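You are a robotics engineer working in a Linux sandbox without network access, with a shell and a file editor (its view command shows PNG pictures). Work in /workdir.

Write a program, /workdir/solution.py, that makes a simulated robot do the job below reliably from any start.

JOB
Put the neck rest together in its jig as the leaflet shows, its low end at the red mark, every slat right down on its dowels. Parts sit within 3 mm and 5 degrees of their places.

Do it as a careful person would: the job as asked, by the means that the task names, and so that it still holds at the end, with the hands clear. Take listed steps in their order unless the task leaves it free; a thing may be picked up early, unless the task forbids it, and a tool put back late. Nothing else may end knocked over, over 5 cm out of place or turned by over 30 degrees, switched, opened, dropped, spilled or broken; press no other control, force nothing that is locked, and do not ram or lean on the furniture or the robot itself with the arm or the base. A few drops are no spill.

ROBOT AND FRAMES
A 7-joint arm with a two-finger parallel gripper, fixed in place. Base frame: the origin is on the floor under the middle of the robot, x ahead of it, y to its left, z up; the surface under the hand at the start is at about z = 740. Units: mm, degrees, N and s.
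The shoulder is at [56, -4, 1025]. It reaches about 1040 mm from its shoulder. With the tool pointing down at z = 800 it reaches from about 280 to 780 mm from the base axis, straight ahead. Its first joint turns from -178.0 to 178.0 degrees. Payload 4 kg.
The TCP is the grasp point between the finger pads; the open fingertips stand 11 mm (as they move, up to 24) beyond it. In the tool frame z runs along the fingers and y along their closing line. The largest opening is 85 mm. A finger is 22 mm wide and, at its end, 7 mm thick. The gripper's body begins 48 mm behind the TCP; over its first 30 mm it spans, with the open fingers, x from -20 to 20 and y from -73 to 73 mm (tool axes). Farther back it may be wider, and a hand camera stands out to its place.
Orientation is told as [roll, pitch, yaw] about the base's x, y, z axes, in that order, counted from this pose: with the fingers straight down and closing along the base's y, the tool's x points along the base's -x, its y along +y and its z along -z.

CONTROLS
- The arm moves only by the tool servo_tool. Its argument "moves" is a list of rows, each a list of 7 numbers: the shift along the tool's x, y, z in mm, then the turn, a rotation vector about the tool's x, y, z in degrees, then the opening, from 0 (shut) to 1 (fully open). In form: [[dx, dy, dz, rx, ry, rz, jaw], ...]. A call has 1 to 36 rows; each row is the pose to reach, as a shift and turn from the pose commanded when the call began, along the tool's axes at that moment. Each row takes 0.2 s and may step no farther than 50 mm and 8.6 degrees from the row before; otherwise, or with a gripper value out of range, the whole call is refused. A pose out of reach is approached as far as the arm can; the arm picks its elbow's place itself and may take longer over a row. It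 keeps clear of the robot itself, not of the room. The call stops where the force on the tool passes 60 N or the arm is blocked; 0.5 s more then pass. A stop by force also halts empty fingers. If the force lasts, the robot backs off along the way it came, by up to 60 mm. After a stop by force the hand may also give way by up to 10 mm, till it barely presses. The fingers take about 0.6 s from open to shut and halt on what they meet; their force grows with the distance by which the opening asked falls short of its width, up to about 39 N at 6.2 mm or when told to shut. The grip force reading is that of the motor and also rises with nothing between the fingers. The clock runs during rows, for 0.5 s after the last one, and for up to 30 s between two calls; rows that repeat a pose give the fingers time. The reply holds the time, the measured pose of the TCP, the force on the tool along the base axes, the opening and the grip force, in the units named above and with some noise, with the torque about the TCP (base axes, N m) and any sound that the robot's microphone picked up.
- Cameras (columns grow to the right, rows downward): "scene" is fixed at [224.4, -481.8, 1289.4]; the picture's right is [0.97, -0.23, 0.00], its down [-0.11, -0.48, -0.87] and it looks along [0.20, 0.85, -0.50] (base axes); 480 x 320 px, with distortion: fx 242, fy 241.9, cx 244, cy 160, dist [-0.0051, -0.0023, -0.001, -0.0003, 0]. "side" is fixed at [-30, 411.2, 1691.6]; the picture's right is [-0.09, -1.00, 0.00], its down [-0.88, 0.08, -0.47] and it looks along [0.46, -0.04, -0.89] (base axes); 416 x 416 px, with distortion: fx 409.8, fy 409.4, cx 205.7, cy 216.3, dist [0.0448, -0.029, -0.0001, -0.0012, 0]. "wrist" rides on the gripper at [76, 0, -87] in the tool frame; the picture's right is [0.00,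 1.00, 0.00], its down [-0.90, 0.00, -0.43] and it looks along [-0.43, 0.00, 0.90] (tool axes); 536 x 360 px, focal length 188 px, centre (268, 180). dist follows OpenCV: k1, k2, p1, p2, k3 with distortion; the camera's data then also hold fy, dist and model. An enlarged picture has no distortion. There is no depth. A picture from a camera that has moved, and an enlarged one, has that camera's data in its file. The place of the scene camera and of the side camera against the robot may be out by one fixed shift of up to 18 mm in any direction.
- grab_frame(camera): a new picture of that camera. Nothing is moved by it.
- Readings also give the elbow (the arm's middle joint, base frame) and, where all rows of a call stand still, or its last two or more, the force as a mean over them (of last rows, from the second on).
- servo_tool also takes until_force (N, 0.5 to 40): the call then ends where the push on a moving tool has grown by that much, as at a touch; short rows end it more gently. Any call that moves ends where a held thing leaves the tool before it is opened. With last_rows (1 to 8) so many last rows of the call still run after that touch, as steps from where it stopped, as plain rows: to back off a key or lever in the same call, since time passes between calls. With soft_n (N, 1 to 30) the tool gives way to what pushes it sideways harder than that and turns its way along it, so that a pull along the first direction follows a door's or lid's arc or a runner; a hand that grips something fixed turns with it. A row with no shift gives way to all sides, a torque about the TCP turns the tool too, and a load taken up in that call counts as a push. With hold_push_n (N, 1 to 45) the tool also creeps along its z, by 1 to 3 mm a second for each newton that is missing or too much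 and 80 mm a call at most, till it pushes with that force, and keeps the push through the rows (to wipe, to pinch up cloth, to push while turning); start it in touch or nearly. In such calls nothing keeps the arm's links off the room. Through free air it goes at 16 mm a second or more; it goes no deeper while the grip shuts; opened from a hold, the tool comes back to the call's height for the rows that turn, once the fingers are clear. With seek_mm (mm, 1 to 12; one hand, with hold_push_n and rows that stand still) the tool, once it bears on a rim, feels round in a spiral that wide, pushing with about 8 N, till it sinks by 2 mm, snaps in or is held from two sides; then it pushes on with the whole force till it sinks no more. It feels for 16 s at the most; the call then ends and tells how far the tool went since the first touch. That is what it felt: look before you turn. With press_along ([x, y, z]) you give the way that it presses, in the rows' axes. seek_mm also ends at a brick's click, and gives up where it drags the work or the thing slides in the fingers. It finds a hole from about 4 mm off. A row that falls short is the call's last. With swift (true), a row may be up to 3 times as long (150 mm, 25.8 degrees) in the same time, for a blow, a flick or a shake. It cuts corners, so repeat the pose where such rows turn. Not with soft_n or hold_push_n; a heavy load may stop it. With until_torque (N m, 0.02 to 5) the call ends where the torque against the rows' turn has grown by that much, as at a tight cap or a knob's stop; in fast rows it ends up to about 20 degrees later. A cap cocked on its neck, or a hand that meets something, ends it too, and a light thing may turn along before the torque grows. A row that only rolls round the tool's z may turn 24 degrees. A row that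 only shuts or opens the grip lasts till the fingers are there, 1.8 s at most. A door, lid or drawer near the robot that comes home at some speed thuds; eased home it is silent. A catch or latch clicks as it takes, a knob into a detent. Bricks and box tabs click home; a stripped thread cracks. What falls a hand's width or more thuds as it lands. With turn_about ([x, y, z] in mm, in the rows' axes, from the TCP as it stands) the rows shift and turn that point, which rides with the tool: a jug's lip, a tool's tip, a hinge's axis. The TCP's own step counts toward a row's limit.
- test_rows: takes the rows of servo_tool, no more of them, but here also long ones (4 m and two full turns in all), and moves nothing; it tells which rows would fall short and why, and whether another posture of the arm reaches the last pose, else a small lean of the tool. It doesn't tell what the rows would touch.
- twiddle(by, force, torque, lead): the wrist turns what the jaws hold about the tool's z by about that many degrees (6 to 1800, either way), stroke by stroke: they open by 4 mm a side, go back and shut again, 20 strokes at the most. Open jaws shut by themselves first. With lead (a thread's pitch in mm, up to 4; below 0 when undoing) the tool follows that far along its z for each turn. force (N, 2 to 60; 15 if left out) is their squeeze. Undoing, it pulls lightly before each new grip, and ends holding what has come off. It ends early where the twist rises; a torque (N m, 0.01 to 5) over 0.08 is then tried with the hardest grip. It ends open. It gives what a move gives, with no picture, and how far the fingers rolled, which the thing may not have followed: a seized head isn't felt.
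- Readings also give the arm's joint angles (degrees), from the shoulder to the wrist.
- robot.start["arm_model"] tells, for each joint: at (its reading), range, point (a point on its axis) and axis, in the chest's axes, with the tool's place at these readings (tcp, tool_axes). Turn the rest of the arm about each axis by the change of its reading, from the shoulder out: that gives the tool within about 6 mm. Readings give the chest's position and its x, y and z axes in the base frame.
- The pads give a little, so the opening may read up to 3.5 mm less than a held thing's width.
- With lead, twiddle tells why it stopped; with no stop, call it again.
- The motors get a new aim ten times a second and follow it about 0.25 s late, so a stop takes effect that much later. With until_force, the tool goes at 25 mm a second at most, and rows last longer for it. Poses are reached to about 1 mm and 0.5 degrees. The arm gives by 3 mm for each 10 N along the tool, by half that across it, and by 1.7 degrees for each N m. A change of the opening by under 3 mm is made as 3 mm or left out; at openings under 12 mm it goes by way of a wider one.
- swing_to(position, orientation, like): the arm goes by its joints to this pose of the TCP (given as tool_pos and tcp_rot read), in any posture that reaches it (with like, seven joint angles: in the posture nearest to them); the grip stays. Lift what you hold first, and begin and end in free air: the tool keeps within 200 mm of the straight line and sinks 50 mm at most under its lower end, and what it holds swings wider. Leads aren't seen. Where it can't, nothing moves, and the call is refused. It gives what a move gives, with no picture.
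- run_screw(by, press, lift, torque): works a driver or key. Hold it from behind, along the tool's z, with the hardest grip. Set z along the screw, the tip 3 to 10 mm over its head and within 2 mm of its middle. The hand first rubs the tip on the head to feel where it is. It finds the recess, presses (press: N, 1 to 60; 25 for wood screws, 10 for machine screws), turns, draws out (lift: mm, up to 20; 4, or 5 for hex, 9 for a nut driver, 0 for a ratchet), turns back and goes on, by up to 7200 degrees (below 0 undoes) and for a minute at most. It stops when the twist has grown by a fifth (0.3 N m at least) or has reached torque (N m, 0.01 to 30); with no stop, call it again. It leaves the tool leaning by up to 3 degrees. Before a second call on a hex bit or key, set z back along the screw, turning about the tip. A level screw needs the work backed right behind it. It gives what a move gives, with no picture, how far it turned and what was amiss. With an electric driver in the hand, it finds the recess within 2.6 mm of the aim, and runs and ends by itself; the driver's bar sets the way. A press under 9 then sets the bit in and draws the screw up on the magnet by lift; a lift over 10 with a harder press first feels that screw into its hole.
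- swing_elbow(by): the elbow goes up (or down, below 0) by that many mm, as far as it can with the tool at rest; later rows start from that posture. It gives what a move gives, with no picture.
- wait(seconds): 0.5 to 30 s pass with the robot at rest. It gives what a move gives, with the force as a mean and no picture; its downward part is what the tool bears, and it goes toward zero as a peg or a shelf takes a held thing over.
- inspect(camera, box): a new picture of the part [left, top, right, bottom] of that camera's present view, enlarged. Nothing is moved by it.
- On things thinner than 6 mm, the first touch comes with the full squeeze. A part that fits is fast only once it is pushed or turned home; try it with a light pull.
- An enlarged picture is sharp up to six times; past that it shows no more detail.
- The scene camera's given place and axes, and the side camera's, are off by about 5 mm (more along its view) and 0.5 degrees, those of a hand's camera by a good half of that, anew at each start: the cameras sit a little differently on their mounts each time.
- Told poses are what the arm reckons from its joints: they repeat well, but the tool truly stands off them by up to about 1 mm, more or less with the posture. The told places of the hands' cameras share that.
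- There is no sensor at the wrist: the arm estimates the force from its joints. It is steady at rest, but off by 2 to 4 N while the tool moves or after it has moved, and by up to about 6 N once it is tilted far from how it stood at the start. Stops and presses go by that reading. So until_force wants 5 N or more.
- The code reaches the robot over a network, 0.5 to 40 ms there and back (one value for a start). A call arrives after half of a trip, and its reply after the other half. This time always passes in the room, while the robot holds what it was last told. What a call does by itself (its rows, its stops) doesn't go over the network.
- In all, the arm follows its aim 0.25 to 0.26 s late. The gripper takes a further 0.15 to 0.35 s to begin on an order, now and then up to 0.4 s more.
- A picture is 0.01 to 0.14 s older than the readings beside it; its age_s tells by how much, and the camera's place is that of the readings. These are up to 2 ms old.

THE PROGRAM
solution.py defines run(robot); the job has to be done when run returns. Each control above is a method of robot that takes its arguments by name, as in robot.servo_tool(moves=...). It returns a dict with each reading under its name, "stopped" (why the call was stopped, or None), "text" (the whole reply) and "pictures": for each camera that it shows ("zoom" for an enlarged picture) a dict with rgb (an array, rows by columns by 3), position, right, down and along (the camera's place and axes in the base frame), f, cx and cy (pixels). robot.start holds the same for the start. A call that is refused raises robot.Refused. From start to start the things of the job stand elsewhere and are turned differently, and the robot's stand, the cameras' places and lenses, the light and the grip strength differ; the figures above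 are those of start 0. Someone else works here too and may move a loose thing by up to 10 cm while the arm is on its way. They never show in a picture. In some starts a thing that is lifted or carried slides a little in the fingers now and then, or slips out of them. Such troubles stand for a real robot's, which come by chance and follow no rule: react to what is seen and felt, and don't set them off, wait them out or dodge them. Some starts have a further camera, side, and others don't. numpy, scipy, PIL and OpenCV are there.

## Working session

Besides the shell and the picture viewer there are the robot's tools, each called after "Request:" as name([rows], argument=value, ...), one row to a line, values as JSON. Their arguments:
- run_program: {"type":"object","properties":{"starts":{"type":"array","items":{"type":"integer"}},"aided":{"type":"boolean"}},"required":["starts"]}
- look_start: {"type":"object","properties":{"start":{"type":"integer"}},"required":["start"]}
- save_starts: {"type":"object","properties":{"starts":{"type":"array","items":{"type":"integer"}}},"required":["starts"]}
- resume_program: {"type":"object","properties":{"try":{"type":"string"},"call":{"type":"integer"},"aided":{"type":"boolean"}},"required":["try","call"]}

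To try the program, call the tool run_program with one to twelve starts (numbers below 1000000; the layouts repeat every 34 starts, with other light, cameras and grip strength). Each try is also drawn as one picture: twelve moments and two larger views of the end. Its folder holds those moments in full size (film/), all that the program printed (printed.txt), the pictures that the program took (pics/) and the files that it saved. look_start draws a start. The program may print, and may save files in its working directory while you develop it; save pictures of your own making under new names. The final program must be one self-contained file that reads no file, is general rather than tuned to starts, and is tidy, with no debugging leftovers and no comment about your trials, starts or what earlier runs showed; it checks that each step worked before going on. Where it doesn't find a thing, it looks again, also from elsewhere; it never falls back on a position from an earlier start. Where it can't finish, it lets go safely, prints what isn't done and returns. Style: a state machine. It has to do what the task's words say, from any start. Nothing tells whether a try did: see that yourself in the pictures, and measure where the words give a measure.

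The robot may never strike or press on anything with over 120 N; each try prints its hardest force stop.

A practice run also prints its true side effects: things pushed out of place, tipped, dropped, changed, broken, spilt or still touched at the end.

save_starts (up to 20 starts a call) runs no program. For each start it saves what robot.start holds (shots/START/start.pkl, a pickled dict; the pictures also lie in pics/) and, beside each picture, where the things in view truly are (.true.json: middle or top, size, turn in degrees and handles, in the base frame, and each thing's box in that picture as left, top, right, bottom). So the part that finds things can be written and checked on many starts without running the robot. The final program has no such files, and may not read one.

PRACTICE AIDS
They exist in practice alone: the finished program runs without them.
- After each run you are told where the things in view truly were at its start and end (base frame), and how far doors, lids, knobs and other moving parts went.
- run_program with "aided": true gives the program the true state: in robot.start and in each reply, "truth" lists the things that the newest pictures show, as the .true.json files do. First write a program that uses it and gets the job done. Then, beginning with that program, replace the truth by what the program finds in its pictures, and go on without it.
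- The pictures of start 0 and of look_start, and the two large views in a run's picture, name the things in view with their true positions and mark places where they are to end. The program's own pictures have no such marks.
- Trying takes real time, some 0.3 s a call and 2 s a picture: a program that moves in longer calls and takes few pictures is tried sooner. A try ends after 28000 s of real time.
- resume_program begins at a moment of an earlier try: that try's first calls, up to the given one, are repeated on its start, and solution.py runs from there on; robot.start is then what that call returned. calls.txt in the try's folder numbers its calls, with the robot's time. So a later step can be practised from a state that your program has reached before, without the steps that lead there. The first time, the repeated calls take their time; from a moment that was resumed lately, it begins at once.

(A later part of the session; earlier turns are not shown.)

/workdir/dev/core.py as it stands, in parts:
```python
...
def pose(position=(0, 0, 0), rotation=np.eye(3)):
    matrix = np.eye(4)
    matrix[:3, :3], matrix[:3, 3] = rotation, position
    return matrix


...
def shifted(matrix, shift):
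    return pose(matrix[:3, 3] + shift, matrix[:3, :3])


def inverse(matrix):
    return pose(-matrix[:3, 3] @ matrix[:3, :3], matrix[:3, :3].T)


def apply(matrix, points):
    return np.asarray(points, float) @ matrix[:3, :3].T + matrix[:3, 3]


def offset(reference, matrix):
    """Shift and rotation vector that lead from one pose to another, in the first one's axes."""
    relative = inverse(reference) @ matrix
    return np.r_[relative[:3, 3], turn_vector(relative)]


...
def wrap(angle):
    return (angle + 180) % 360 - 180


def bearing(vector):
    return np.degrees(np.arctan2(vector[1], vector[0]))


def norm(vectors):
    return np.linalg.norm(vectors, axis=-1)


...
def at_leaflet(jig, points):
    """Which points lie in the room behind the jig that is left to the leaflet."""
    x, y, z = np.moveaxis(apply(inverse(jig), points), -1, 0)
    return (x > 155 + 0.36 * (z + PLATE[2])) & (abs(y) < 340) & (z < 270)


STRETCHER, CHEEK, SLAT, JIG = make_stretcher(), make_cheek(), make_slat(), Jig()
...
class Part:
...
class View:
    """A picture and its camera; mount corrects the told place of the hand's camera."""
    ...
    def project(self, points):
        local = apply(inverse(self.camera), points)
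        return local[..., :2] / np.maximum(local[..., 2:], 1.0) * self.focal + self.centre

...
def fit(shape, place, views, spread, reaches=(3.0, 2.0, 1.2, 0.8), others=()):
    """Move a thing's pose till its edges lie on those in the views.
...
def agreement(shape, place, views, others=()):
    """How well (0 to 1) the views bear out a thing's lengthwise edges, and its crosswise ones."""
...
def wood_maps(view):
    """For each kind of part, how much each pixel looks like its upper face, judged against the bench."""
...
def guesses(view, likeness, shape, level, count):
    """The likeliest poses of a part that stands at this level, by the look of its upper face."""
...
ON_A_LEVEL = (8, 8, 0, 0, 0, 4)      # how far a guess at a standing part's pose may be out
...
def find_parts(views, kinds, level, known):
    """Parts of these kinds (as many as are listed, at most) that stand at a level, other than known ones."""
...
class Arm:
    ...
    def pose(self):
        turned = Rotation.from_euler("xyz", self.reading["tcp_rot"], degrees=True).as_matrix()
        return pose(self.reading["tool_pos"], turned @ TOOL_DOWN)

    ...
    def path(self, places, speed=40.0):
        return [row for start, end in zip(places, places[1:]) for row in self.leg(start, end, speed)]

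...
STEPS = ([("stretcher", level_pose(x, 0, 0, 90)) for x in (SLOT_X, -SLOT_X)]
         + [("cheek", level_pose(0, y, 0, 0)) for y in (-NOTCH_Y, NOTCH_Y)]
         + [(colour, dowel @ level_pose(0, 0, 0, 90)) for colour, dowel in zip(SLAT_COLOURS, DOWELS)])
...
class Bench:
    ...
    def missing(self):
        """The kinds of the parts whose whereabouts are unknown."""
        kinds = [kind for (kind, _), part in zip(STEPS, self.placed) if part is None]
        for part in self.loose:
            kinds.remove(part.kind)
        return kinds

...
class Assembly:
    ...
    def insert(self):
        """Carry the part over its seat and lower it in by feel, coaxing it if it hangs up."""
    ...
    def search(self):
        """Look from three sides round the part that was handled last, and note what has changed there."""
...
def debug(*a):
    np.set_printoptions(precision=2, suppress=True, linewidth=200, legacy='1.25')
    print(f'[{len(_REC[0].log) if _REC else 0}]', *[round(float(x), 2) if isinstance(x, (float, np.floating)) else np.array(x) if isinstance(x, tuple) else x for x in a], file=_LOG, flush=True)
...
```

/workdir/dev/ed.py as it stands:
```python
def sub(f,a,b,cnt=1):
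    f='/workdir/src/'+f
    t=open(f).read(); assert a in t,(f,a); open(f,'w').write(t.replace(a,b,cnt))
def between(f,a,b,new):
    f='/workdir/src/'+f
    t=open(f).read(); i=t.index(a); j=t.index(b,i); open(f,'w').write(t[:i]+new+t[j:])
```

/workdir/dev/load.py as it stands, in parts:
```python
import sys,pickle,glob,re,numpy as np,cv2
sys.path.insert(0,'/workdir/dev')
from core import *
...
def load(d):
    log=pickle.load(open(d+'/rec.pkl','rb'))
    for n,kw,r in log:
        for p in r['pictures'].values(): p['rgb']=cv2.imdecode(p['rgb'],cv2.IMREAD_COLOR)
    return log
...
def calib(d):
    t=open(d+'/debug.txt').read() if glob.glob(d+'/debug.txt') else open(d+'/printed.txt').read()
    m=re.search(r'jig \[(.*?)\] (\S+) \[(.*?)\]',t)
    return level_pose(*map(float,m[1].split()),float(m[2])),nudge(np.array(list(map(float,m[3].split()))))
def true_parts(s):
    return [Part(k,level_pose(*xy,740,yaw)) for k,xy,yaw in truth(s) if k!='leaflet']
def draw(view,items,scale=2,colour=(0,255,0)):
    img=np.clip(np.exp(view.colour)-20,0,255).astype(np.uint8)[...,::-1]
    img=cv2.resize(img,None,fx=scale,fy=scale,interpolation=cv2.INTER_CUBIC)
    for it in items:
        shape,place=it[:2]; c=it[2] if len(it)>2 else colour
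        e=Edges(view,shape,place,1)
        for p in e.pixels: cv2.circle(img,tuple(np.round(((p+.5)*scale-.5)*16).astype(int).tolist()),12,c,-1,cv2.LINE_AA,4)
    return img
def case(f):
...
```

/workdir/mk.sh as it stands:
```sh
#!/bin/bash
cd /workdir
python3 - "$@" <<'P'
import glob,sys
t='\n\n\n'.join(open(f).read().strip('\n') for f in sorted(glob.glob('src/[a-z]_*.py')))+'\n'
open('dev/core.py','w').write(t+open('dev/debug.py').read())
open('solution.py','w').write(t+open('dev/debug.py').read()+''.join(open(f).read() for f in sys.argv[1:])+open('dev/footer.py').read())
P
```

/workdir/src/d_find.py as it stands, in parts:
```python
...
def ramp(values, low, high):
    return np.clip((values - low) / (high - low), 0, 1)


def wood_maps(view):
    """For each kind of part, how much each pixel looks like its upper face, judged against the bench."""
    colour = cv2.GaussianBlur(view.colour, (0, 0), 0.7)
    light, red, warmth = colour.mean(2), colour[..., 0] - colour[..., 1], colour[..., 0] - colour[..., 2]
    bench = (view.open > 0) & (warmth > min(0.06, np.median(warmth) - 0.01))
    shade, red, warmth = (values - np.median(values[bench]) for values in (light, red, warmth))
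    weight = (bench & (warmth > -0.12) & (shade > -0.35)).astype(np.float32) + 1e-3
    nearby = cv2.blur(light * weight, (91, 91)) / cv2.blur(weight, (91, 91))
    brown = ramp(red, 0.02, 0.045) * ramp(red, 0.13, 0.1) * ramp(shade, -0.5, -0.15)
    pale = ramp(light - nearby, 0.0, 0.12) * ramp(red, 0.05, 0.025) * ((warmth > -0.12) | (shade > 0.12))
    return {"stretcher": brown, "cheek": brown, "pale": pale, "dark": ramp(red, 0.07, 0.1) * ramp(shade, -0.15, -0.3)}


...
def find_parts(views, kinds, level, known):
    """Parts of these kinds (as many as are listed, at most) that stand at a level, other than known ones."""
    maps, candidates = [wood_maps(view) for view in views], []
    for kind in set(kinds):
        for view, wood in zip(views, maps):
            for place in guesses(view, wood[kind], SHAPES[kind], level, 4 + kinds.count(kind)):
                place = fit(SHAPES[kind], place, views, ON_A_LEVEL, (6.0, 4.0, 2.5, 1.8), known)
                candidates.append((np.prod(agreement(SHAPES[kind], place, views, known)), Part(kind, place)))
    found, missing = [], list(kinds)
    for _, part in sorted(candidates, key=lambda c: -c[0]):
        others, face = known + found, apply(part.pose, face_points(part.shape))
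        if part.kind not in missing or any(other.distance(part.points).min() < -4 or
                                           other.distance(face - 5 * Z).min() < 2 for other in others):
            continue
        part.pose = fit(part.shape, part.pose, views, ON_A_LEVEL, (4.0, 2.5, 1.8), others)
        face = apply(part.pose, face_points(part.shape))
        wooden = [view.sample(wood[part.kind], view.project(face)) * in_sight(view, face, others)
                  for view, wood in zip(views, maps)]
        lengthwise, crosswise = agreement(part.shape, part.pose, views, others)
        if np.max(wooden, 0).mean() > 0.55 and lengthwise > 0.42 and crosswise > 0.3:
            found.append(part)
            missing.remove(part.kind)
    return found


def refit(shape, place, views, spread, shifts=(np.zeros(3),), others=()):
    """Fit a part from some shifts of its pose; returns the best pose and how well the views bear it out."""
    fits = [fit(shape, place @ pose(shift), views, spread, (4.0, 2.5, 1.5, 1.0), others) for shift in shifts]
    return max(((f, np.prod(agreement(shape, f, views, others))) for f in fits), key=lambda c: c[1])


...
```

```bash
cd /workdir; cat dev/stat.py dev/d.sh; python3 dev/stat.py 'runs/02[0-3]*' | cut -c1-260; ls runs/027_start10 runs/027_start10/pics | head -40
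```

```text
import sys,glob,re
for d in sorted(glob.glob(sys.argv[1])):
    try: L=open(d+'/debug.txt').read().split('\n')
    except: continue
    out=[]
    for l in L:
        if m:=re.search(r'== step (\d+)',l): out.append(f' {m[1]}:')
        elif m:=re.search(r'\] insert (\w+) \[(.*?)\]',l):
            z=float(m[2].split()[2]); out.append(f'{"T" if m[1]=="True" else ""}{z:.0f}')
        elif m:=re.search(r'\] jiggled \[(.*?)\]',l): out.append(f'j{float(m[1].split()[2]):.0f},')
        elif m:=re.search(r'pressed again (\S+)',l): out.append(f'P{float(m[1]):.0f}')
        elif 'FORCED' in l: out.append('F')
        elif m:=re.search(r'TROUBLE (\w+) (?!forced)',l): out.append('!'+m[1])
    print(d[5:],''.join(out))
#!/bin/bash
grep -v -E "confirm|   flat|review|survey|approach|\] down|\] shut|jig0|elbow|rediscover" runs/$1/debug.txt | cut -c1-${2:-190}
020_start2  0:0 1:!approach 1:F 1:!put_down 1:-0 2:F 2:!carry_aside 2: 2:!carry_aside 2:!carry_aside 2:!carry_aside 2:!carry_aside 2:!take 2:!carry_aside 2:!carry_aside!put_down
020_start22  0:0 1:F 1:!carry_aside!search!search!search!search!search!search!search!search!search!search!search!search!search!search!search
020_start6  0:F 0:0 1:-1 2:F 2:!insert 2:!insert 2:!insert 2:!insert 2:!insert 2:!insert 2:!insert 2:!insert
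020_start7  0:-0 1:F 1: 1: 1:!search!search!search!search!search!search!search!search!search!search!search!search!search
021_start2  0:0 1:F 1:T4j-0, 2:F 2: 2:T1 3:-0 4:F 4:T13j-1, 5:8 6:F 6:!approach 6:T15j13,P17!press 6:8P12!press 6:T11j10,T11j10,P10!press!search!search!search!search!search!search!search!search!search!search!search!search!recover
021_start22  0:F 0:T4j-0, 1:-1 2:F 2: 2:1 3:-0 4:F 4:8 5:!insert 5:7 6:8 7:8 8:7 9:F 9: 9:8 10:F 10:7
021_start6  0:F 0:1 1:0 2:F 2:!take 2:!take 2: 2:1 3:0 4:7 5:F 5:8 6:7 7:8 8:F 8:8 9:F 9:!approach 9:!approach 9:!approach 9:!approach 9:!approach 9:!approach 9:!approach 9:!approach 9:!approach 9:!approach 9:!approach 9:!approach 9:!approach 9:!approach 9:!ap
021_start7  0:0 1:F 1: 1:-0 2:F 2:1 3:-0 4:8 5:F 5:!approach 5:!approach 5:!approach 5:!approach 5:!approach 5:!approach 5:!approach 5:!approach 5:!approach 5:!approach 5:!approach 5:!approach 5:!approach 5:!approach 5:!approach 5:!approach
022_start2 
023_start17  0:F 0:-0 1:!insert 1:-0 2:0 3:F 3:-0 4:F 4:7 5:F 5:7 6:8 7:8 8:F 8:T23j23,T25j25,T25j25,!insert!put_down 8:T24j24,T26j25,T26j25,!insert 8:T25j25,T23j23,T24j23,!insert 8:T24j24,T25j25,T25j25,!insert 8:!insert 8:!insert 8:T13j7,P7!press 8:T22j22,T20
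023_start2  0:0 1:F 1: 1:-0 2:F 2: 2: 2:2j2, 3:T13j-0, 4:F 4:8 5:8 6:!take 6:9 7:!approach 7:!take 7:8 8:F 8:7 9:7 10:F 10:7
023_start27  0:F 0: 0:-0 1:-1 2:-0 3:F 3:!carry_aside 3: 3: 3:1 4:7 5:8 6:F 6:!take 6:7 7:F 7:7 8:8 9:7 10:F 10:7
023_start6  0:F 0:0 1:1 2:F 2: 2:0 3:-0 4:7 5:7 6:F 6:8 7:F 7:8 8:8 9:F 9:9 10:7
023_start7  0:!approach 0:F 0:!approach 0:!approach 0:!approach 0:!approach 0:!approach 0:!approach 0:!approach 0:!approach 0:!approach 0:!approach 0:!approach 0:!approach 0:!approach 0:!approach 0:!approach
runs/027_start10:
astray_1003_cheek.pkl
astray_1007_cheek.pkl
astray_1007_pale.pkl
astray_1011_cheek.pkl
astray_1011_pale.pkl
astray_1016_cheek.pkl
astray_1016_pale.pkl
astray_1020_cheek.pkl
astray_1020_pale.pkl
astray_1026_cheek.pkl
astray_1026_pale.pkl
astray_1030_cheek.pkl
astray_1030_pale.pkl
astray_1034_cheek.pkl
astray_1034_pale.pkl
astray_1067_cheek.pkl
astray_1067_pale.pkl
astray_1071_cheek.pkl
astray_1071_pale.pkl
astray_1076_cheek.pkl
astray_1076_pale.pkl
astray_1080_cheek.pkl
astray_1080_pale.pkl
astray_1086_cheek.pkl
astray_1086_pale.pkl
astray_1090_cheek.pkl
astray_1090_pale.pkl
astray_1094_cheek.pkl
astray_1094_pale.pkl
astray_1105_cheek.pkl
astray_1105_pale.pkl
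astray_1109_cheek.pkl
astray_1109_pale.pkl
astray_1114_cheek.pkl
astray_1114_pale.pkl
astray_1118_cheek.pkl
astray_1118_pale.pkl
astray_1124_cheek.pkl
astray_1124_pale.pkl
```

```bash
cd /workdir; cat dev/truth.py; ls runs; cat > dev/mksurvey.py <<'E'
from load import *
import os
os.makedirs('cases',exist_ok=True)
for d in sorted(glob.glob('runs/0*')):
    out='cases/'+d[5:]+'.pkl'
    if os.path.exists(out) or not os.path.exists(d+'/rec.pkl') or not os.path.exists(d+'/debug.txt'): continue
    t=open(d+'/debug.txt').read()
    a=re.search(r'^\[(\d+)\] jig \[',t,re.M); b=re.search(r'^\[(\d+)\] survey ',t,re.M)
    if not(a and b): print('skip',d); continue
    log=pickle.load(open(d+'/rec.pkl','rb')); jig,m=calib(d)
    ps=[list(r['pictures'].values())[0] for n,kw,r in log[int(a[1]):int(b[1])] if n in('inspect','grab_frame')]
    pickle.dump((int(d.split('start')[1]),jig,m,ps),open(out,'wb')); print(d,len(ps))
E
python3 dev/mksurvey.py
```

```text
import json,glob,numpy as np
def truth(s):
    th={}
    for f in glob.glob(f'/workdir/shots/{s%34}/pics/*.true.json'):
        for t in json.load(open(f))['things']: th[(t['name'],tuple(t['centre']))]=t
    out=[]
    for t in th.values():
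        k=t['name']
        kind='cheek' if 'cheek' in k else 'stretcher' if 'stret' in k else 'pale' if 'pale' in k else 'dark' if 'dark' in k else 'leaflet'
        out.append((kind,np.array(t['centre'][:2]),t['yaw']+(90 if kind in('cheek','leaflet') else 0)))
    return out
003_start0
004_start5
005_start5
006_start5
007_start0
008_start1
008_start6
008_start9
009_start1
010_start34
010_start35
010_start40
010_start43
010_start45
010_start47
010_start48
010_start64
011_start5
012_start5
013_start34
014_start5
015_start10
015_start2
015_start3
015_start4
015_start5
015_start7
016_start10
016_start12
016_start14
016_start2
016_start3
016_start4
016_start5
016_start7
017_start1
017_start26
018_start19
018_start23
019_start19
019_start22
020_start2
020_start22
020_start6
020_start7
021_start2
021_start22
021_start6
021_start7
022_start2
023_start17
023_start2
023_start27
023_start6
023_start7
024_start10
024_start14
024_start17
024_start7
025_start10
026_start10
026_start27
026_start5
027_start10
027_start27
027_start5
runs/015_start10 4
runs/015_start2 4
runs/015_start3 4
runs/015_start4 4
runs/015_start5 4
runs/015_start7 12
runs/016_start10 4
runs/016_start12 4
runs/016_start14 4
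runs/016_start2 4
runs/016_start3 4
runs/016_start4 4
runs/016_start5 6
runs/016_start7 12
runs/017_start1 4
runs/017_start26 4
runs/018_start19 4
runs/018_start23 4
runs/019_start19 4
runs/019_start22 4
runs/020_start2 4
runs/020_start22 4
runs/020_start6 4
runs/020_start7 14
runs/021_start2 4
runs/021_start22 4
runs/021_start6 10
runs/021_start7 4
skip runs/022_start2
runs/023_start17 4
runs/023_start2 4
runs/023_start27 4
runs/023_start6 4
runs/023_start7 4
runs/024_start10 4
runs/024_start14 4
runs/024_start17 4
runs/024_start7 4
runs/026_start10 4
runs/026_start27 4
runs/026_start5 4
runs/027_start10 14
runs/027_start27 4
runs/027_start5 6
```

```bash
cd /workdir; ./mk.sh; cat > dev/regsurvey.py <<'E'
from load import *
import core,time
core.debug=lambda *a:None
KINDS=[k for k,_ in STEPS]
for f in sorted(sum((glob.glob(a) for a in sys.argv[1:]),[])):
    s,jig,m,ps=pickle.load(open(f,'rb')); level=jig[2,3]-12
    for p in ps: p['rgb']=cv2.imdecode(p['rgb'],cv2.IMREAD_COLOR)
    T=true_parts(s); known=[Part('jig',jig)]; missing=list(KINDS); t0=time.time(); note=[]
    for k in range(0,len(ps),2):
        if not missing: break
        vs=[View(p,m,40) for p in ps[k:k+2]]
        for p in find_parts(vs,missing,level,known):
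            if at_leaflet(jig,p.middle-20*jig[:3,0]): continue
            known.append(p); missing.remove(p.kind)
            t=min((t for t in T if t.kind==p.kind),key=lambda t:norm(t.pose[:2,3]-p.pose[:2,3]))
            e=norm(t.pose[:2,3]-p.pose[:2,3]); dy=abs(wrap((bearing(t.pose[:3,0])-bearing(p.pose[:3,0]))*(1 if p.kind=='cheek' else 2)))
            if e>4 or dy>5: note.append(f'{p.kind} off {e:.0f} {dy:.0f}')
            if k>2: note.append(f'{p.kind} late {k//2}')
    print(f[6:-4],'missing',missing,note,f'{time.time()-t0:.1f}s',flush=True)
E
python3 dev/regsurvey.py 'cases/*.pkl'
```

```text
015_start10 missing [] ['stretcher off 4 1', 'pale off 5 2', 'pale off 5 1'] 7.8s
015_start2 missing [] [] 7.4s
015_start3 missing [] ['stretcher off 6 3', 'stretcher off 6 3', 'cheek off 5 2', 'pale off 6 2', 'pale off 5 3', 'pale off 7 2'] 8.3s
015_start4 missing [] [] 7.5s
015_start5 missing [] [] 7.6s
015_start7 missing [] [] 6.4s
016_start10 missing [] [] 7.4s
016_start12 missing [] [] 6.4s
016_start14 missing [] [] 6.6s
016_start2 missing [] [] 6.9s
016_start3 missing [] [] 7.6s
016_start4 missing [] [] 7.4s
016_start5 missing [] ['cheek late 2'] 9.1s
016_start7 missing [] [] 6.5s
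017_start1 missing [] [] 7.1s
017_start26 missing [] [] 7.5s
018_start19 missing [] [] 7.3s
018_start23 missing [] [] 7.1s
019_start19 missing [] [] 7.7s
019_start22 missing [] [] 7.4s
020_start2 missing [] [] 6.8s
020_start22 missing [] [] 7.2s
020_start6 missing [] [] 6.5s
020_start7 missing [] [] 5.8s
021_start2 missing [] [] 6.2s
021_start22 missing [] [] 6.7s
021_start6 missing [] ['cheek off 12 174', 'cheek late 2'] 8.7s
021_start7 missing [] [] 5.8s
023_start17 missing [] [] 6.4s
023_start2 missing [] [] 6.1s
023_start27 missing [] [] 6.4s
023_start6 missing [] [] 5.9s
023_start7 missing [] [] 5.5s
024_start10 missing [] [] 7.0s
024_start14 missing [] [] 6.3s
024_start17 missing [] [] 6.6s
024_start7 missing [] [] 5.6s
026_start10 missing [] [] 6.9s
026_start27 missing [] [] 6.4s
026_start5 missing [] [] 6.4s
027_start10 missing [] ['cheek late 4'] 11.2s
027_start27 missing [] [] 6.5s
027_start5 missing [] ['cheek late 2'] 8.6s
```

```bash
cd /workdir; cat > dev/t4.py <<'E'
from load import *
rows=[]
for name in sys.argv[1:]:
    s,jig,m,ps=pickle.load(open(f'cases/{name}.pkl','rb')); level=jig[2,3]-12
    for p in ps: p['rgb']=cv2.imdecode(p['rgb'],cv2.IMREAD_COLOR)
    for t in true_parts(s):
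        if t.kind!='cheek': continue
        side=apply(inverse(jig),t.pose[:3,3])[1]
        vs=[View(p,m,40) for p in (ps[0:2] if side>0 else ps[2:4])]
        known=[Part('jig',jig)]
        p=fit(CHEEK,shifted(t.pose,Z*(level-740)),vs,ON_A_LEVEL,(4.0,2.5,1.8),known)
        print(name,apply(inverse(jig),t.pose[:3,3]),np.array(agreement(CHEEK,p,vs,known)))
        row=[]
        for v in vs:
            w=wood_maps(v)['cheek']
            gs=guesses(v,w,CHEEK,level,6)
            print('    ',[(round(norm(offset(p,g)[:2])),round(abs(offset(p,g)[5]))) for g in gs])
            c=v.project(p[:3,3]+30*Z).round().astype(int)
            im=np.clip(v.levels-20,0,255).astype(np.uint8)[...,::-1]
            for x in (im,cv2.cvtColor((w*255).astype(np.uint8),cv2.COLOR_GRAY2BGR)):
                x=cv2.copyMakeBorder(x,150,150,150,150,0)
                row.append(cv2.resize(x[c[1]+40:c[1]+260,c[0]+60:c[0]+240],None,fx=1.3,fy=1.3))
        rows.append(np.hstack(row))
n=len(rows)//2
cv2.imwrite('view/a.png',np.hstack([np.vstack(rows[:n]),np.vstack(rows[n:])]))
E
python3 dev/t4.py 016_start5 021_start6 027_start10 027_start5
```

```text
016_start5 [-49.74 389.25 -11.53] [0.63 0.56]
     [(81, 4), (95, 174), (18, 178), (26, 0), (131, 4), (154, 170)]
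     [(81, 2), (94, 164), (165, 174), (166, 2), (19, 0), (19, 170)]
016_start5 [-13.78 463.27 -11.53] [0.58 0.58]
     [(2, 0), (18, 178), (74, 174), (73, 4), (66, 0), (231, 166)]
     [(4, 2), (16, 168), (242, 170), (245, 6), (73, 4), (73, 174)]
021_start6 [-26.5  386.85 -11.4 ] [0.68 0.59]
     [(111, 6), (17, 176), (144, 174), (25, 0), (75, 174), (174, 6)]
     [(113, 6), (20, 172), (142, 164), (26, 0), (234, 174), (146, 178)]
021_start6 [ 70.38 442.71 -11.4 ] [0.65 0.62]
     [(1, 0), (98, 170), (34, 180), (134, 6), (43, 180), (65, 0)]
     [(3, 0), (95, 178), (32, 170), (91, 6), (266, 168), (207, 176)]
027_start10 [ -5.52 394.01 -11.02] [0.52 0.46]
     [(92, 10), (94, 172), (11, 176), (27, 0), (118, 10), (107, 10)]
     [(93, 10), (4, 2), (6, 172), (166, 4), (210, 0), (159, 172)]
027_start10 [ -4.9  488.01 -11.02] [0.54 0.5 ]
     [(3, 0), (17, 178), (94, 174), (97, 10), (63, 0), (66, 0)]
     [(4, 0), (97, 8), (93, 162), (258, 6), (303, 10), (253, 178)]
027_start5 [-49.54 389.25 -11.51] [0.63 0.54]
     [(81, 4), (100, 176), (7, 174), (26, 0), (151, 6), (128, 4)]
     [(23, 0), (78, 4), (104, 162), (163, 2), (215, 2), (23, 172)]
027_start5 [-13.56 463.27 -11.51] [0.61 0.57]
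     [(2, 0), (27, 180), (79, 170), (95, 4), (228, 2), (63, 0)]
     [(73, 4), (4, 0), (28, 166), (236, 6), (288, 2), (73, 176)]
```

View /workdir/view/a.png

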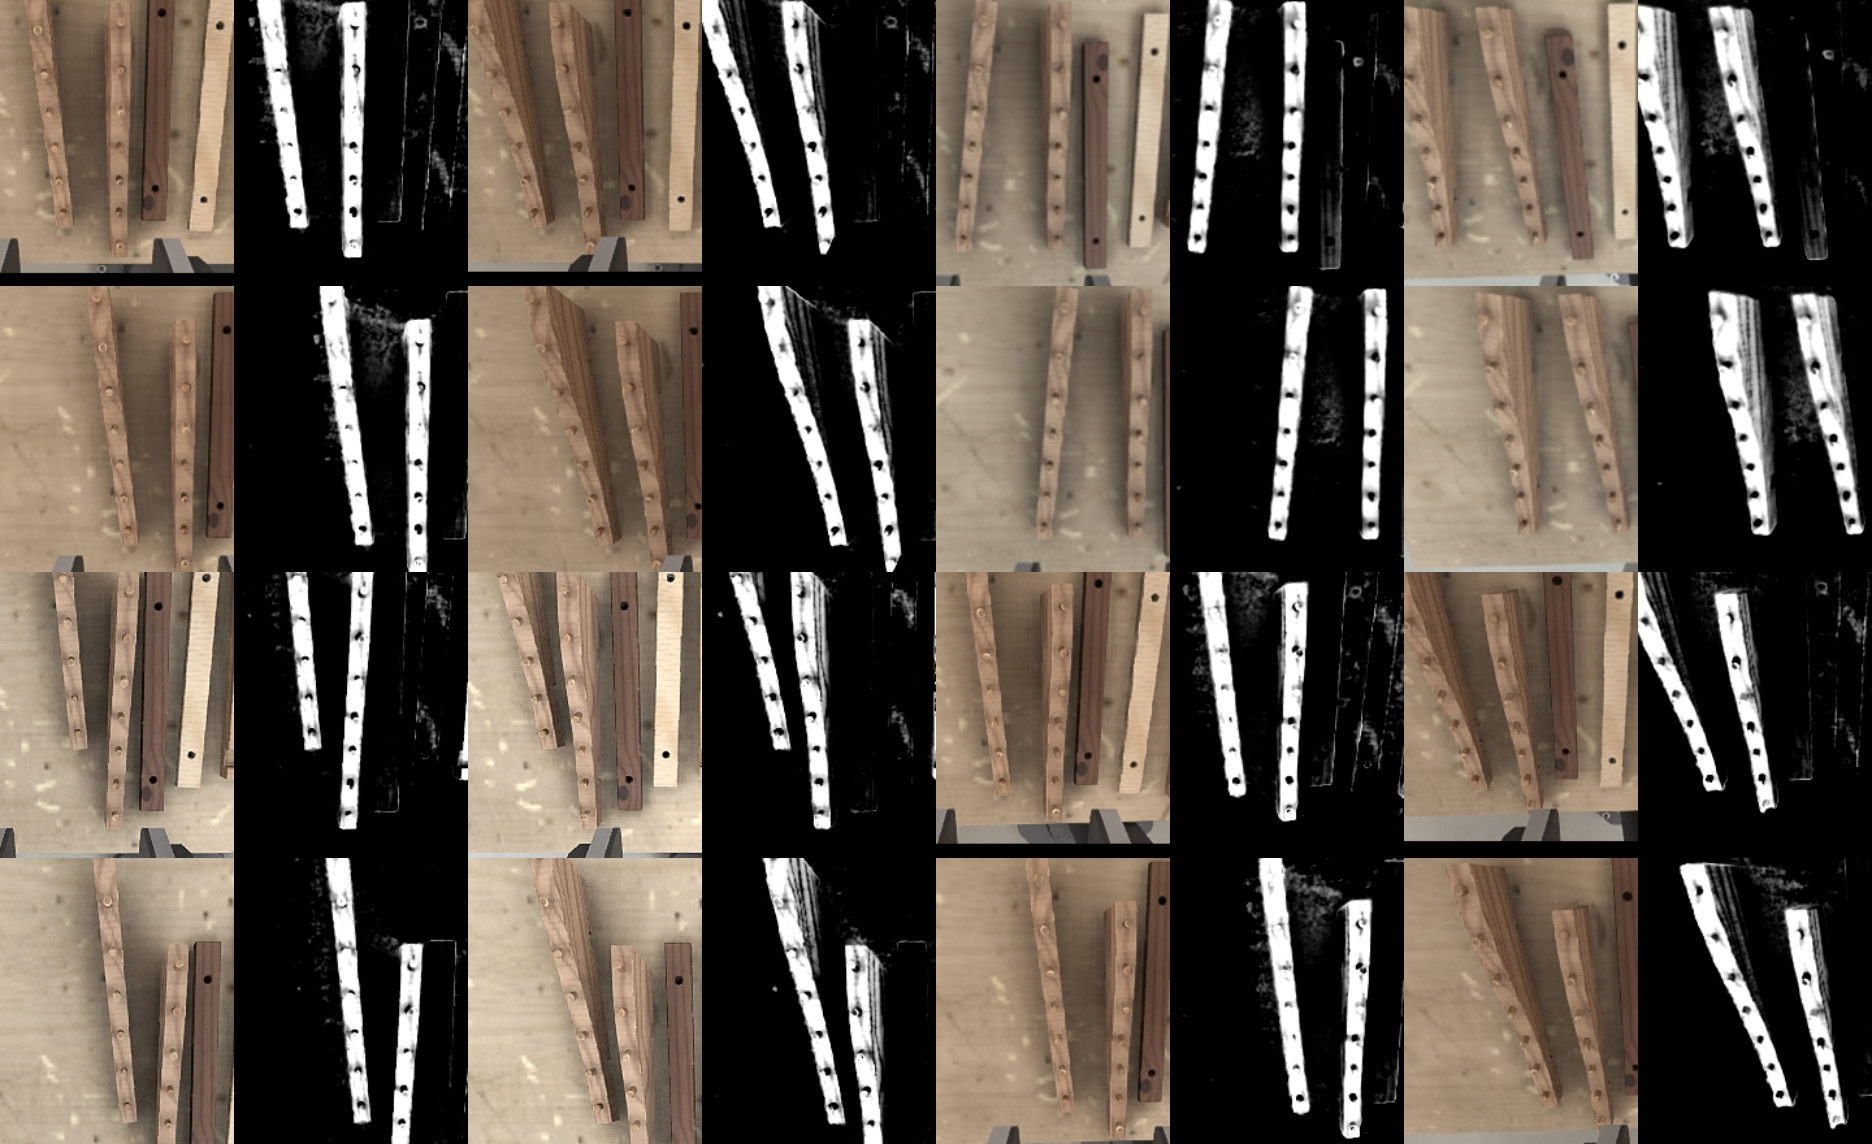

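```bash
cd /workdir; cat > /tmp/e.py <<'E'
import sys; sys.path.insert(0,'/workdir/dev')
from ed import *
sub('d_find.py','''    return {"stretcher": brown, "cheek": brown, "pale": pale, "dark": ramp(red, 0.07, 0.1) * ramp(shade, -0.15, -0.3)}''',
'''    dark = ramp(red, 0.07, 0.1) * ramp(shade, -0.15, -0.3)
    spot = cv2.getStructuringElement(cv2.MORPH_ELLIPSE, (2 * round(view.focal / 100) + 1,) * 2)   # a dowel's shadow
    return {"stretcher": brown, "cheek": cv2.morphologyEx(brown, cv2.MORPH_CLOSE, spot), "pale": pale, "dark": dark}''')
sub('d_find.py','''        part.pose = fit(part.shape, part.pose, views, ON_A_LEVEL, (4.0, 2.5, 1.8), others)
''','''        part.pose, _ = refit(part.shape, part.pose, views, ON_A_LEVEL, [X * x for x in (0, -10, 10, -22, 22)], others)
''')
E
python3 /tmp/e.py; ./mk.sh; python3 - <<'E'
import sys; sys.path.insert(0,'/workdir/dev')
from load import *
s,jig,m,ps=pickle.load(open('cases/027_start5.pkl','rb')); print([p['f'] for p in ps])
E
python3 dev/t4.py 016_start5 021_start6 027_start10 027_start5; python3 dev/regsurvey.py 'cases/*.pkl'
```

```text
[313.5, 315.4, 313.9, 313.9, 313.5, 313.9]
016_start5 [-49.74 389.25 -11.53] [0.63 0.56]
     [(3, 0), (81, 4), (18, 178), (95, 174), (66, 0), (160, 168)]
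     [(84, 4), (3, 0), (165, 174), (94, 164), (166, 2), (19, 170)]
016_start5 [-13.78 463.27 -11.53] [0.58 0.58]
     [(80, 4), (2, 0), (74, 174), (18, 178), (78, 4), (228, 164)]
     [(3, 0), (82, 4), (242, 170), (16, 168), (245, 6), (73, 174)]
021_start6 [-26.5  386.85 -11.4 ] [0.68 0.59]
     [(3, 0), (115, 6), (17, 176), (144, 174), (75, 174), (65, 0)]
     [(114, 6), (3, 0), (20, 172), (114, 162), (245, 172), (143, 180)]
021_start6 [ 70.38 442.71 -11.4 ] [0.65 0.62]
     [(109, 6), (3, 0), (98, 170), (34, 180), (43, 180), (68, 6)]
     [(3, 0), (109, 6), (95, 178), (3, 168), (268, 166), (205, 174)]
027_start10 [ -5.52 394.01 -11.02] [0.52 0.46]
     [(92, 10), (3, 0), (93, 172), (15, 176), (118, 10), (158, 166)]
     [(93, 10), (2, 0), (6, 172), (166, 4), (210, 0), (159, 172)]
027_start10 [ -4.9  488.01 -11.02] [0.54 0.5 ]
     [(2, 0), (93, 10), (13, 178), (94, 174), (63, 0), (249, 176)]
     [(1, 0), (93, 10), (93, 162), (258, 6), (303, 10), (253, 178)]
027_start5 [-49.54 389.25 -11.51] [0.63 0.54]
     [(81, 4), (3, 0), (100, 176), (11, 174), (151, 6), (159, 168)]
     [(82, 4), (23, 0), (104, 162), (162, 0), (59, 172), (215, 2)]
027_start5 [-13.56 463.27 -11.51] [0.61 0.57]
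     [(2, 0), (80, 4), (27, 180), (77, 170), (228, 2), (225, 164)]
     [(1, 0), (73, 4), (28, 166), (238, 4), (72, 176), (288, 2)]
015_start10 missing [] ['stretcher off 4 1', 'pale off 5 2', 'pale off 5 1'] 13.2s
015_start2 missing [] [] 11.5s
015_start3 missing [] ['stretcher off 6 3', 'stretcher off 6 3', 'cheek off 5 2', 'pale off 6 2', 'pale off 5 3', 'pale off 7 2'] 13.9s
015_start4 missing [] [] 10.8s
015_start5 missing [] [] 12.9s
015_start7 missing [] [] 10.8s
016_start10 missing [] [] 13.7s
016_start12 missing [] [] 11.0s
016_start14 missing [] [] 11.6s
016_start2 missing [] [] 11.1s
016_start3 missing [] [] 13.2s
016_start4 missing [] [] 12.7s
016_start5 missing [] [] 12.5s
016_start7 missing [] [] 10.8s
017_start1 missing [] [] 12.8s
017_start26 missing [] [] 13.9s
018_start19 missing [] [] 13.8s
018_start23 missing [] [] 11.8s
019_start19 missing [] [] 13.9s
019_start22 missing [] [] 13.5s
020_start2 missing [] [] 10.6s
020_start22 missing [] [] 13.2s
020_start6 missing [] [] 12.2s
020_start7 missing [] [] 8.8s
021_start2 missing [] [] 10.9s
021_start22 missing [] [] 12.6s
021_start6 missing [] [] 11.5s
021_start7 missing [] [] 8.8s
023_start17 missing [] [] 10.3s
023_start2 missing [] [] 10.7s
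023_start27 missing [] [] 11.9s
023_start6 missing [] [] 9.6s
023_start7 missing [] [] 9.1s
024_start10 missing [] [] 13.4s
024_start14 missing [] [] 10.9s
024_start17 missing [] [] 11.1s
024_start7 missing [] [] 9.2s
026_start10 missing [] [] 13.3s
026_start27 missing [] [] 11.7s
026_start5 missing [] [] 11.9s
027_start10 missing [] [] 13.1s
027_start27 missing [] [] 11.5s
027_start5 missing [] [] 12.5s
```

```bash
cd /workdir; ls runs/*/astray*.pkl | awk -F/ '{print $2}' | uniq -c; grep -n -E "in place cheek|rediscover cheek|== step|TROUBLE|restored" runs/027_start10/debug.txt | cut -c1-170 | head -60
```

```text
     14 023_start17
      8 023_start2
      8 023_start27
      5 023_start6
      2 023_start7
     39 024_start10
     10 024_start14
     13 024_start17
     16 024_start7
      1 026_start27
    365 027_start10
      3 027_start27
     33 027_start5
11:[53] == step 0 stretcher [416.43  26.81 739.02] roll -0.0 hand [ 0.84 -0.   32.48] [-0.03  0.   -1.  ] 26.0 5.32 True 0 0
32:[75] == step 1 stretcher [484.32  75.64 739.02] roll 0.0 hand [ 0.84 -0.   32.48] [-0.03  0.   -1.  ] 26.0 4.54 True 0 0
56:[98] == step 2 cheek [470.46 336.59 739.02] roll 0.0 hand [17.6   0.   59.22] [ 0.31 -0.   -0.95] 30.0 1.32 True 0 0
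75:[119] in place cheek [ 1.4   0.84  0.    0.    0.   -0.39] 0.3
76:[119] TROUBLE choose no cheek part is to be seen time: 249.0 | tool_pos: [427.3, -263.8, 990.3] | tcp_rot: [-3.9, 8.1, 179.1] | contact_force: [0.4, 2.2, 0.3] | mean f
78:[126] in place cheek [-0.52 -0.37  0.   -0.   -0.    0.13] 0.15
93:[130] rediscover cheek []
100:[134] rediscover cheek []
108:[140] rediscover cheek []
115:[144] rediscover cheek []
123:[150] rediscover cheek []
130:[154] rediscover cheek []
136:[158] rediscover cheek []
138:[158] TROUBLE choose no cheek part is to be seen time: 480.0 | tool_pos: [473.3, -75.6, 1159.2] | tcp_rot: [-2.4, -0.7, 179.6] | contact_force: [-0.5, 0.3, 1.8] | mea
141:[165] in place cheek [-0.98 -0.21  0.    0.   -0.    0.13] 0.17
149:[169] rediscover cheek []
157:[173] rediscover cheek []
164:[178] rediscover cheek []
171:[182] rediscover cheek []
179:[188] rediscover cheek []
186:[192] rediscover cheek []
192:[196] rediscover cheek []
194:[196] TROUBLE choose no cheek part is to be seen time: 718.2 | tool_pos: [473.0, -75.3, 1159.4] | tcp_rot: [-2.3, -0.8, 179.5] | contact_force: [0.2, 0.3, -3.0] | mea
197:[203] in place cheek [-1.01 -0.47  0.   -0.   -0.    0.17] 0.14
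202:[203] rediscover cheek [(array([ 491.22, -249.17,  792.55]), 0, 0.26)]
209:[207] rediscover cheek []
216:[211] rediscover cheek []
223:[216] rediscover cheek []
230:[220] rediscover cheek []
238:[226] rediscover cheek []
245:[230] rediscover cheek []
251:[234] rediscover cheek []
253:[234] == step 2 cheek [ 474.7  -249.45  755.77] roll -0.38 hand [17.6   0.   59.22] [ 0.31 -0.   -0.95] 30.0 1.18 True 0 0
272:[253] in place cheek [ 0.83  0.99  0.    0.    0.   -0.53] 0.3
273:[253] TROUBLE choose no cheek part is to be seen time: 1039.2 | tool_pos: [427.1, -264.3, 990.0] | tcp_rot: [-4.1, 8.2, 179.2] | contact_force: [2.6, 1.9, 0.6] | mean
275:[260] in place cheek [-1.19 -0.91  0.   -0.    0.    0.05] 0.15
280:[260] rediscover cheek [(array([ 490.46, -249.33,  792.73]), 0, 0.26), (array([ 490.43, -249.42,  792.05]), 0, 0.27)]
287:[264] rediscover cheek []
294:[268] rediscover cheek []
301:[273] rediscover cheek []
308:[277] rediscover cheek []
316:[283] rediscover cheek []
323:[287] rediscover cheek []
329:[291] rediscover cheek []
331:[291] == step 2 cheek [ 474.08 -249.64  755.19] roll -0.39 hand [17.6   0.   59.22] [ 0.31 -0.   -0.95] 30.0 1.3 True 0 0
350:[309] in place cheek [ 0.74  0.85  0.    0.    0.   -0.14] 0.3
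351:[309] TROUBLE choose no cheek part is to be seen time: 1332.2 | tool_pos: [426.6, -265.2, 989.9] | tcp_rot: [-4.2, 7.8, 179.1] | contact_force: [0.8, 2.2, 0.2] | mean
353:[316] in place cheek [-0.89 -0.55  0.   -0.    0.    0.04] 0.15
361:[320] rediscover cheek []
368:[324] rediscover cheek []
375:[329] rediscover cheek []
382:[333] rediscover cheek []
390:[339] rediscover cheek []
397:[343] rediscover cheek []
403:[347] rediscover cheek []
405:[347] TROUBLE choose no cheek part is to be seen time: 1561.2 | tool_pos: [472.6, -75.3, 1158.7] | tcp_rot: [-2.4, -0.9, 179.6] | contact_force: [0.8, 1.6, -0.2] | me
408:[354] in place cheek [-1.17 -0.36  0.   -0.   -0.    0.07] 0.15
416:[358] rediscover cheek []
423:[362] rediscover cheek []
430:[367] rediscover cheek []
```

```bash
cd /workdir; sed -n 1,10p runs/027_start10/debug.txt | cut -c1-250; sed -n 56,80p runs/027_start10/debug.txt | cut -c1-200; cat > dev/t5.py <<'E'
from load import *
vs,kind,near,level,known,res,b,T=case('runs/027_start10/astray_203_cheek.pkl')
jig=known[0].pose
print(jig[:3,3],[ (t['name'],t['centre'],t['yaw'],t['tilt']) for t in T if 'cheek' in t['name']][:2])
p0=jig@STEPS[2][1]
print(p0[:3,3])
ims=[]
for v in vs:
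    a,qa=refit(CHEEK,p0,[v],(3,3,0,0,0,2),others=known)
    c,qc=refit(CHEEK,p0,[v],(3,3,3,0,0,2),[Z*z for z in (0,4)],others=known)
    j=fit(JIG,jig,[v],(3,3,0,0,0,2),others=known[1:]+[Part('cheek',p0)])
    print(offset(p0,a),round(qa,2),offset(p0,c),round(qc,2),offset(jig,j))
    im=draw(v,[(CHEEK,p0),(JIG,jig,(0,0,255))],3); c=(v.project(p0[:3,3]+30*Z)*3).astype(int)
    im=cv2.copyMakeBorder(im,400,400,400,400,0); ims.append(im[c[1]+50:c[1]+750,c[0]+80:c[0]+720])
cv2.imwrite('view/a.png',np.hstack(ims))
E
python3 dev/t5.py
```

```text
[19] jig0 [ 474.11 -150.09  753.97] -0.22 [-0.12 -0.17 -3.43  0.03 -0.03 -0.05] [0.61 0.65] [-16.0, 19.3, 13.9, 117.3, -13.8, 39.7, 39.0]
[22] jig [ 473.94 -150.03  751.02] -0.23 [-0.09 -1.04 -0.64  0.05 -0.02 -0.04] [0.61 0.65]
[22] route 8.0 0.0 20 24
[26] route 6.0 0.0 20 25
[30] route 16.0 13.0 31 35
[35] route 7.0 0.0 24 28
[39] route 19.0 18.0 34 37
[43] elbow [41.4, 32.7, -49.9, 54.4, 38.2, 102.5, -78.1] [51.0, 28.1, -26.3, 54.7, 25.3, 98.2, -70.4]
[45] route 7.0 3.0 17 21
[53] survey [('pale', [-3.0, 274.0, -12.0]), ('dark', [-33.0, 337.0, -12.0]), ('stretcher', [-58.0, 177.0, -12.0]), ('stretcher', [9.0, 226.0, -12.0]), ('cheek', [-5.0, 487.0, -12.0]), ('pale', [24.0, -306.0, -12.0]), ('dark', [36.0, -392.0, -12.0]),
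[98] == step 2 cheek [470.46 336.59 739.02] roll 0.0 hand [17.6   0.   59.22] [ 0.31 -0.   -0.95] 30.0 1.32 True 0 0
[100] approach [ 0.98  1.26 -0.   -0.    0.    0.04] 0.34 [51.7, 28.2, 2.4, 96.3, 19.3, 47.1, -70.0]
[102] approach [-0.2   0.45 -0.   -0.    0.   -0.  ] 0.32 [48.2, 36.2, 3.3, 95.5, 19.6, 39.4, -67.5]
[104] down [ 0.3  -0.05  0.04  0.23  0.1  -0.09] 30.0
[105] shut 20.0 36.0 [ 0.12 -0.44  0.09 -0.11 -0.1  -0.28]
[106] taken [-0.35  0.27 -0.   -0.    0.    0.07] 0.4
[106] HELD cheek [470.93 338.65 791.96] -7.67 0.0
[106]    truth dowelled cheek in part [0.03 0.35 1.04] in tool [ 0.35 -0.35 -0.99] -97.0 0
[106] slide [ 0. -0. -0.]
[107] AIM OFF [2.45 0.86 0.   0.   0.   0.05]
[110] in hand [ 0.    0.   -0.15] 0.41 [-0.22 -0.01  0.09 -0.02  0.18  0.03] 0.41 20.0
[110] HELD cheek [ 475.22 -249.5   850.18] 0.27 0.0
[110]    truth dowelled cheek in part [0.77 0.49 1.82] in tool [ 1.3  -0.48 -1.5 ] -89.0 1
[112] insert True [ 0.01 -0.41 13.1   0.01  0.27 -0.13] [0.1, 2.1, 1.9] [-57.8, 39.0, -31.6, 108.7, 24.0, 23.5, 14.2]
[113] jiggled [ 0.16 -0.14 -0.8   0.2  -1.03 -0.37] [1.0, 0.6, 1.5] seek stopped in row 6: it sank and bears again, or is held from two sides; the commanded pose is now the measured one
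[114] in hand [-0.01 -0.   -0.58] 0.25 [-0.76 -0.01  0.44 -0.01  1.18  0.  ] 0.45 20.0
[114] HELD cheek [ 475.29 -249.87  803.67] 0.0 0.0
[114]    truth dowelled cheek in part [ 0.7  -0.12  1.33] in tool [ 1.1   0.13 -1.03] -90.0 0
[117] elbow [-62.7, 34.1, -37.4, 107.1, 19.8, 29.6, 17.3] [-50.3, 30.0, -18.4, 107.5, -4.0, 28.3, 38.9]
[119] in place cheek [ 1.4   0.84  0.    0.    0.   -0.39] 0.3
[119] TROUBLE choose no cheek part is to be seen time: 249.0 | tool_pos: [427.3, -263.8, 990.3] | tcp_rot: [-3.9, 8.1, 179.1] | contact_force: [0.4, 2.2, 0.3] | mean force: [0.47, 2.38, 0.24] | moment
[120] route 7.0 0.0 18 20
[126] in place cheek [-0.52 -0.37  0.   -0.   -0.    0.13] 0.15
[126] in place pale [-2.26 -1.34 -0.   -0.   -0.   -0.11] 0.24
[126] in place pale [-1.49  0.26  0.    0.   -0.   -0.09] 0.05
[ 473.94 -150.03  751.02] [('dowelled cheek', [469.0, 73.0, 765.0], -98.0, 90), ('dowelled cheek', [476.0, -250.0, 805.0], -90.0, 0)]
[ 473.54 -250.03  751.02]
[ 1.05 -2.45  0.   -0.    0.    0.2 ] 0.32 [ 0.92 -1.41  1.57 -0.    0.    0.23] 0.33 [ 0.88 -1.64 -0.   -0.    0.    0.06]
[-0.42 -0.21  0.   -0.    0.    0.35] 0.3 [-0.23  0.01  1.06 -0.    0.    0.37] 0.3 [-1.24 -0.6   0.    0.    0.   -0.08]
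[ 0.56  1.07  0.   -0.    0.    0.27] 0.33 [ 0.47  1.06  0.76 -0.    0.    0.28] 0.33 [-0.57  0.93 -0.    0.    0.    0.04]
```

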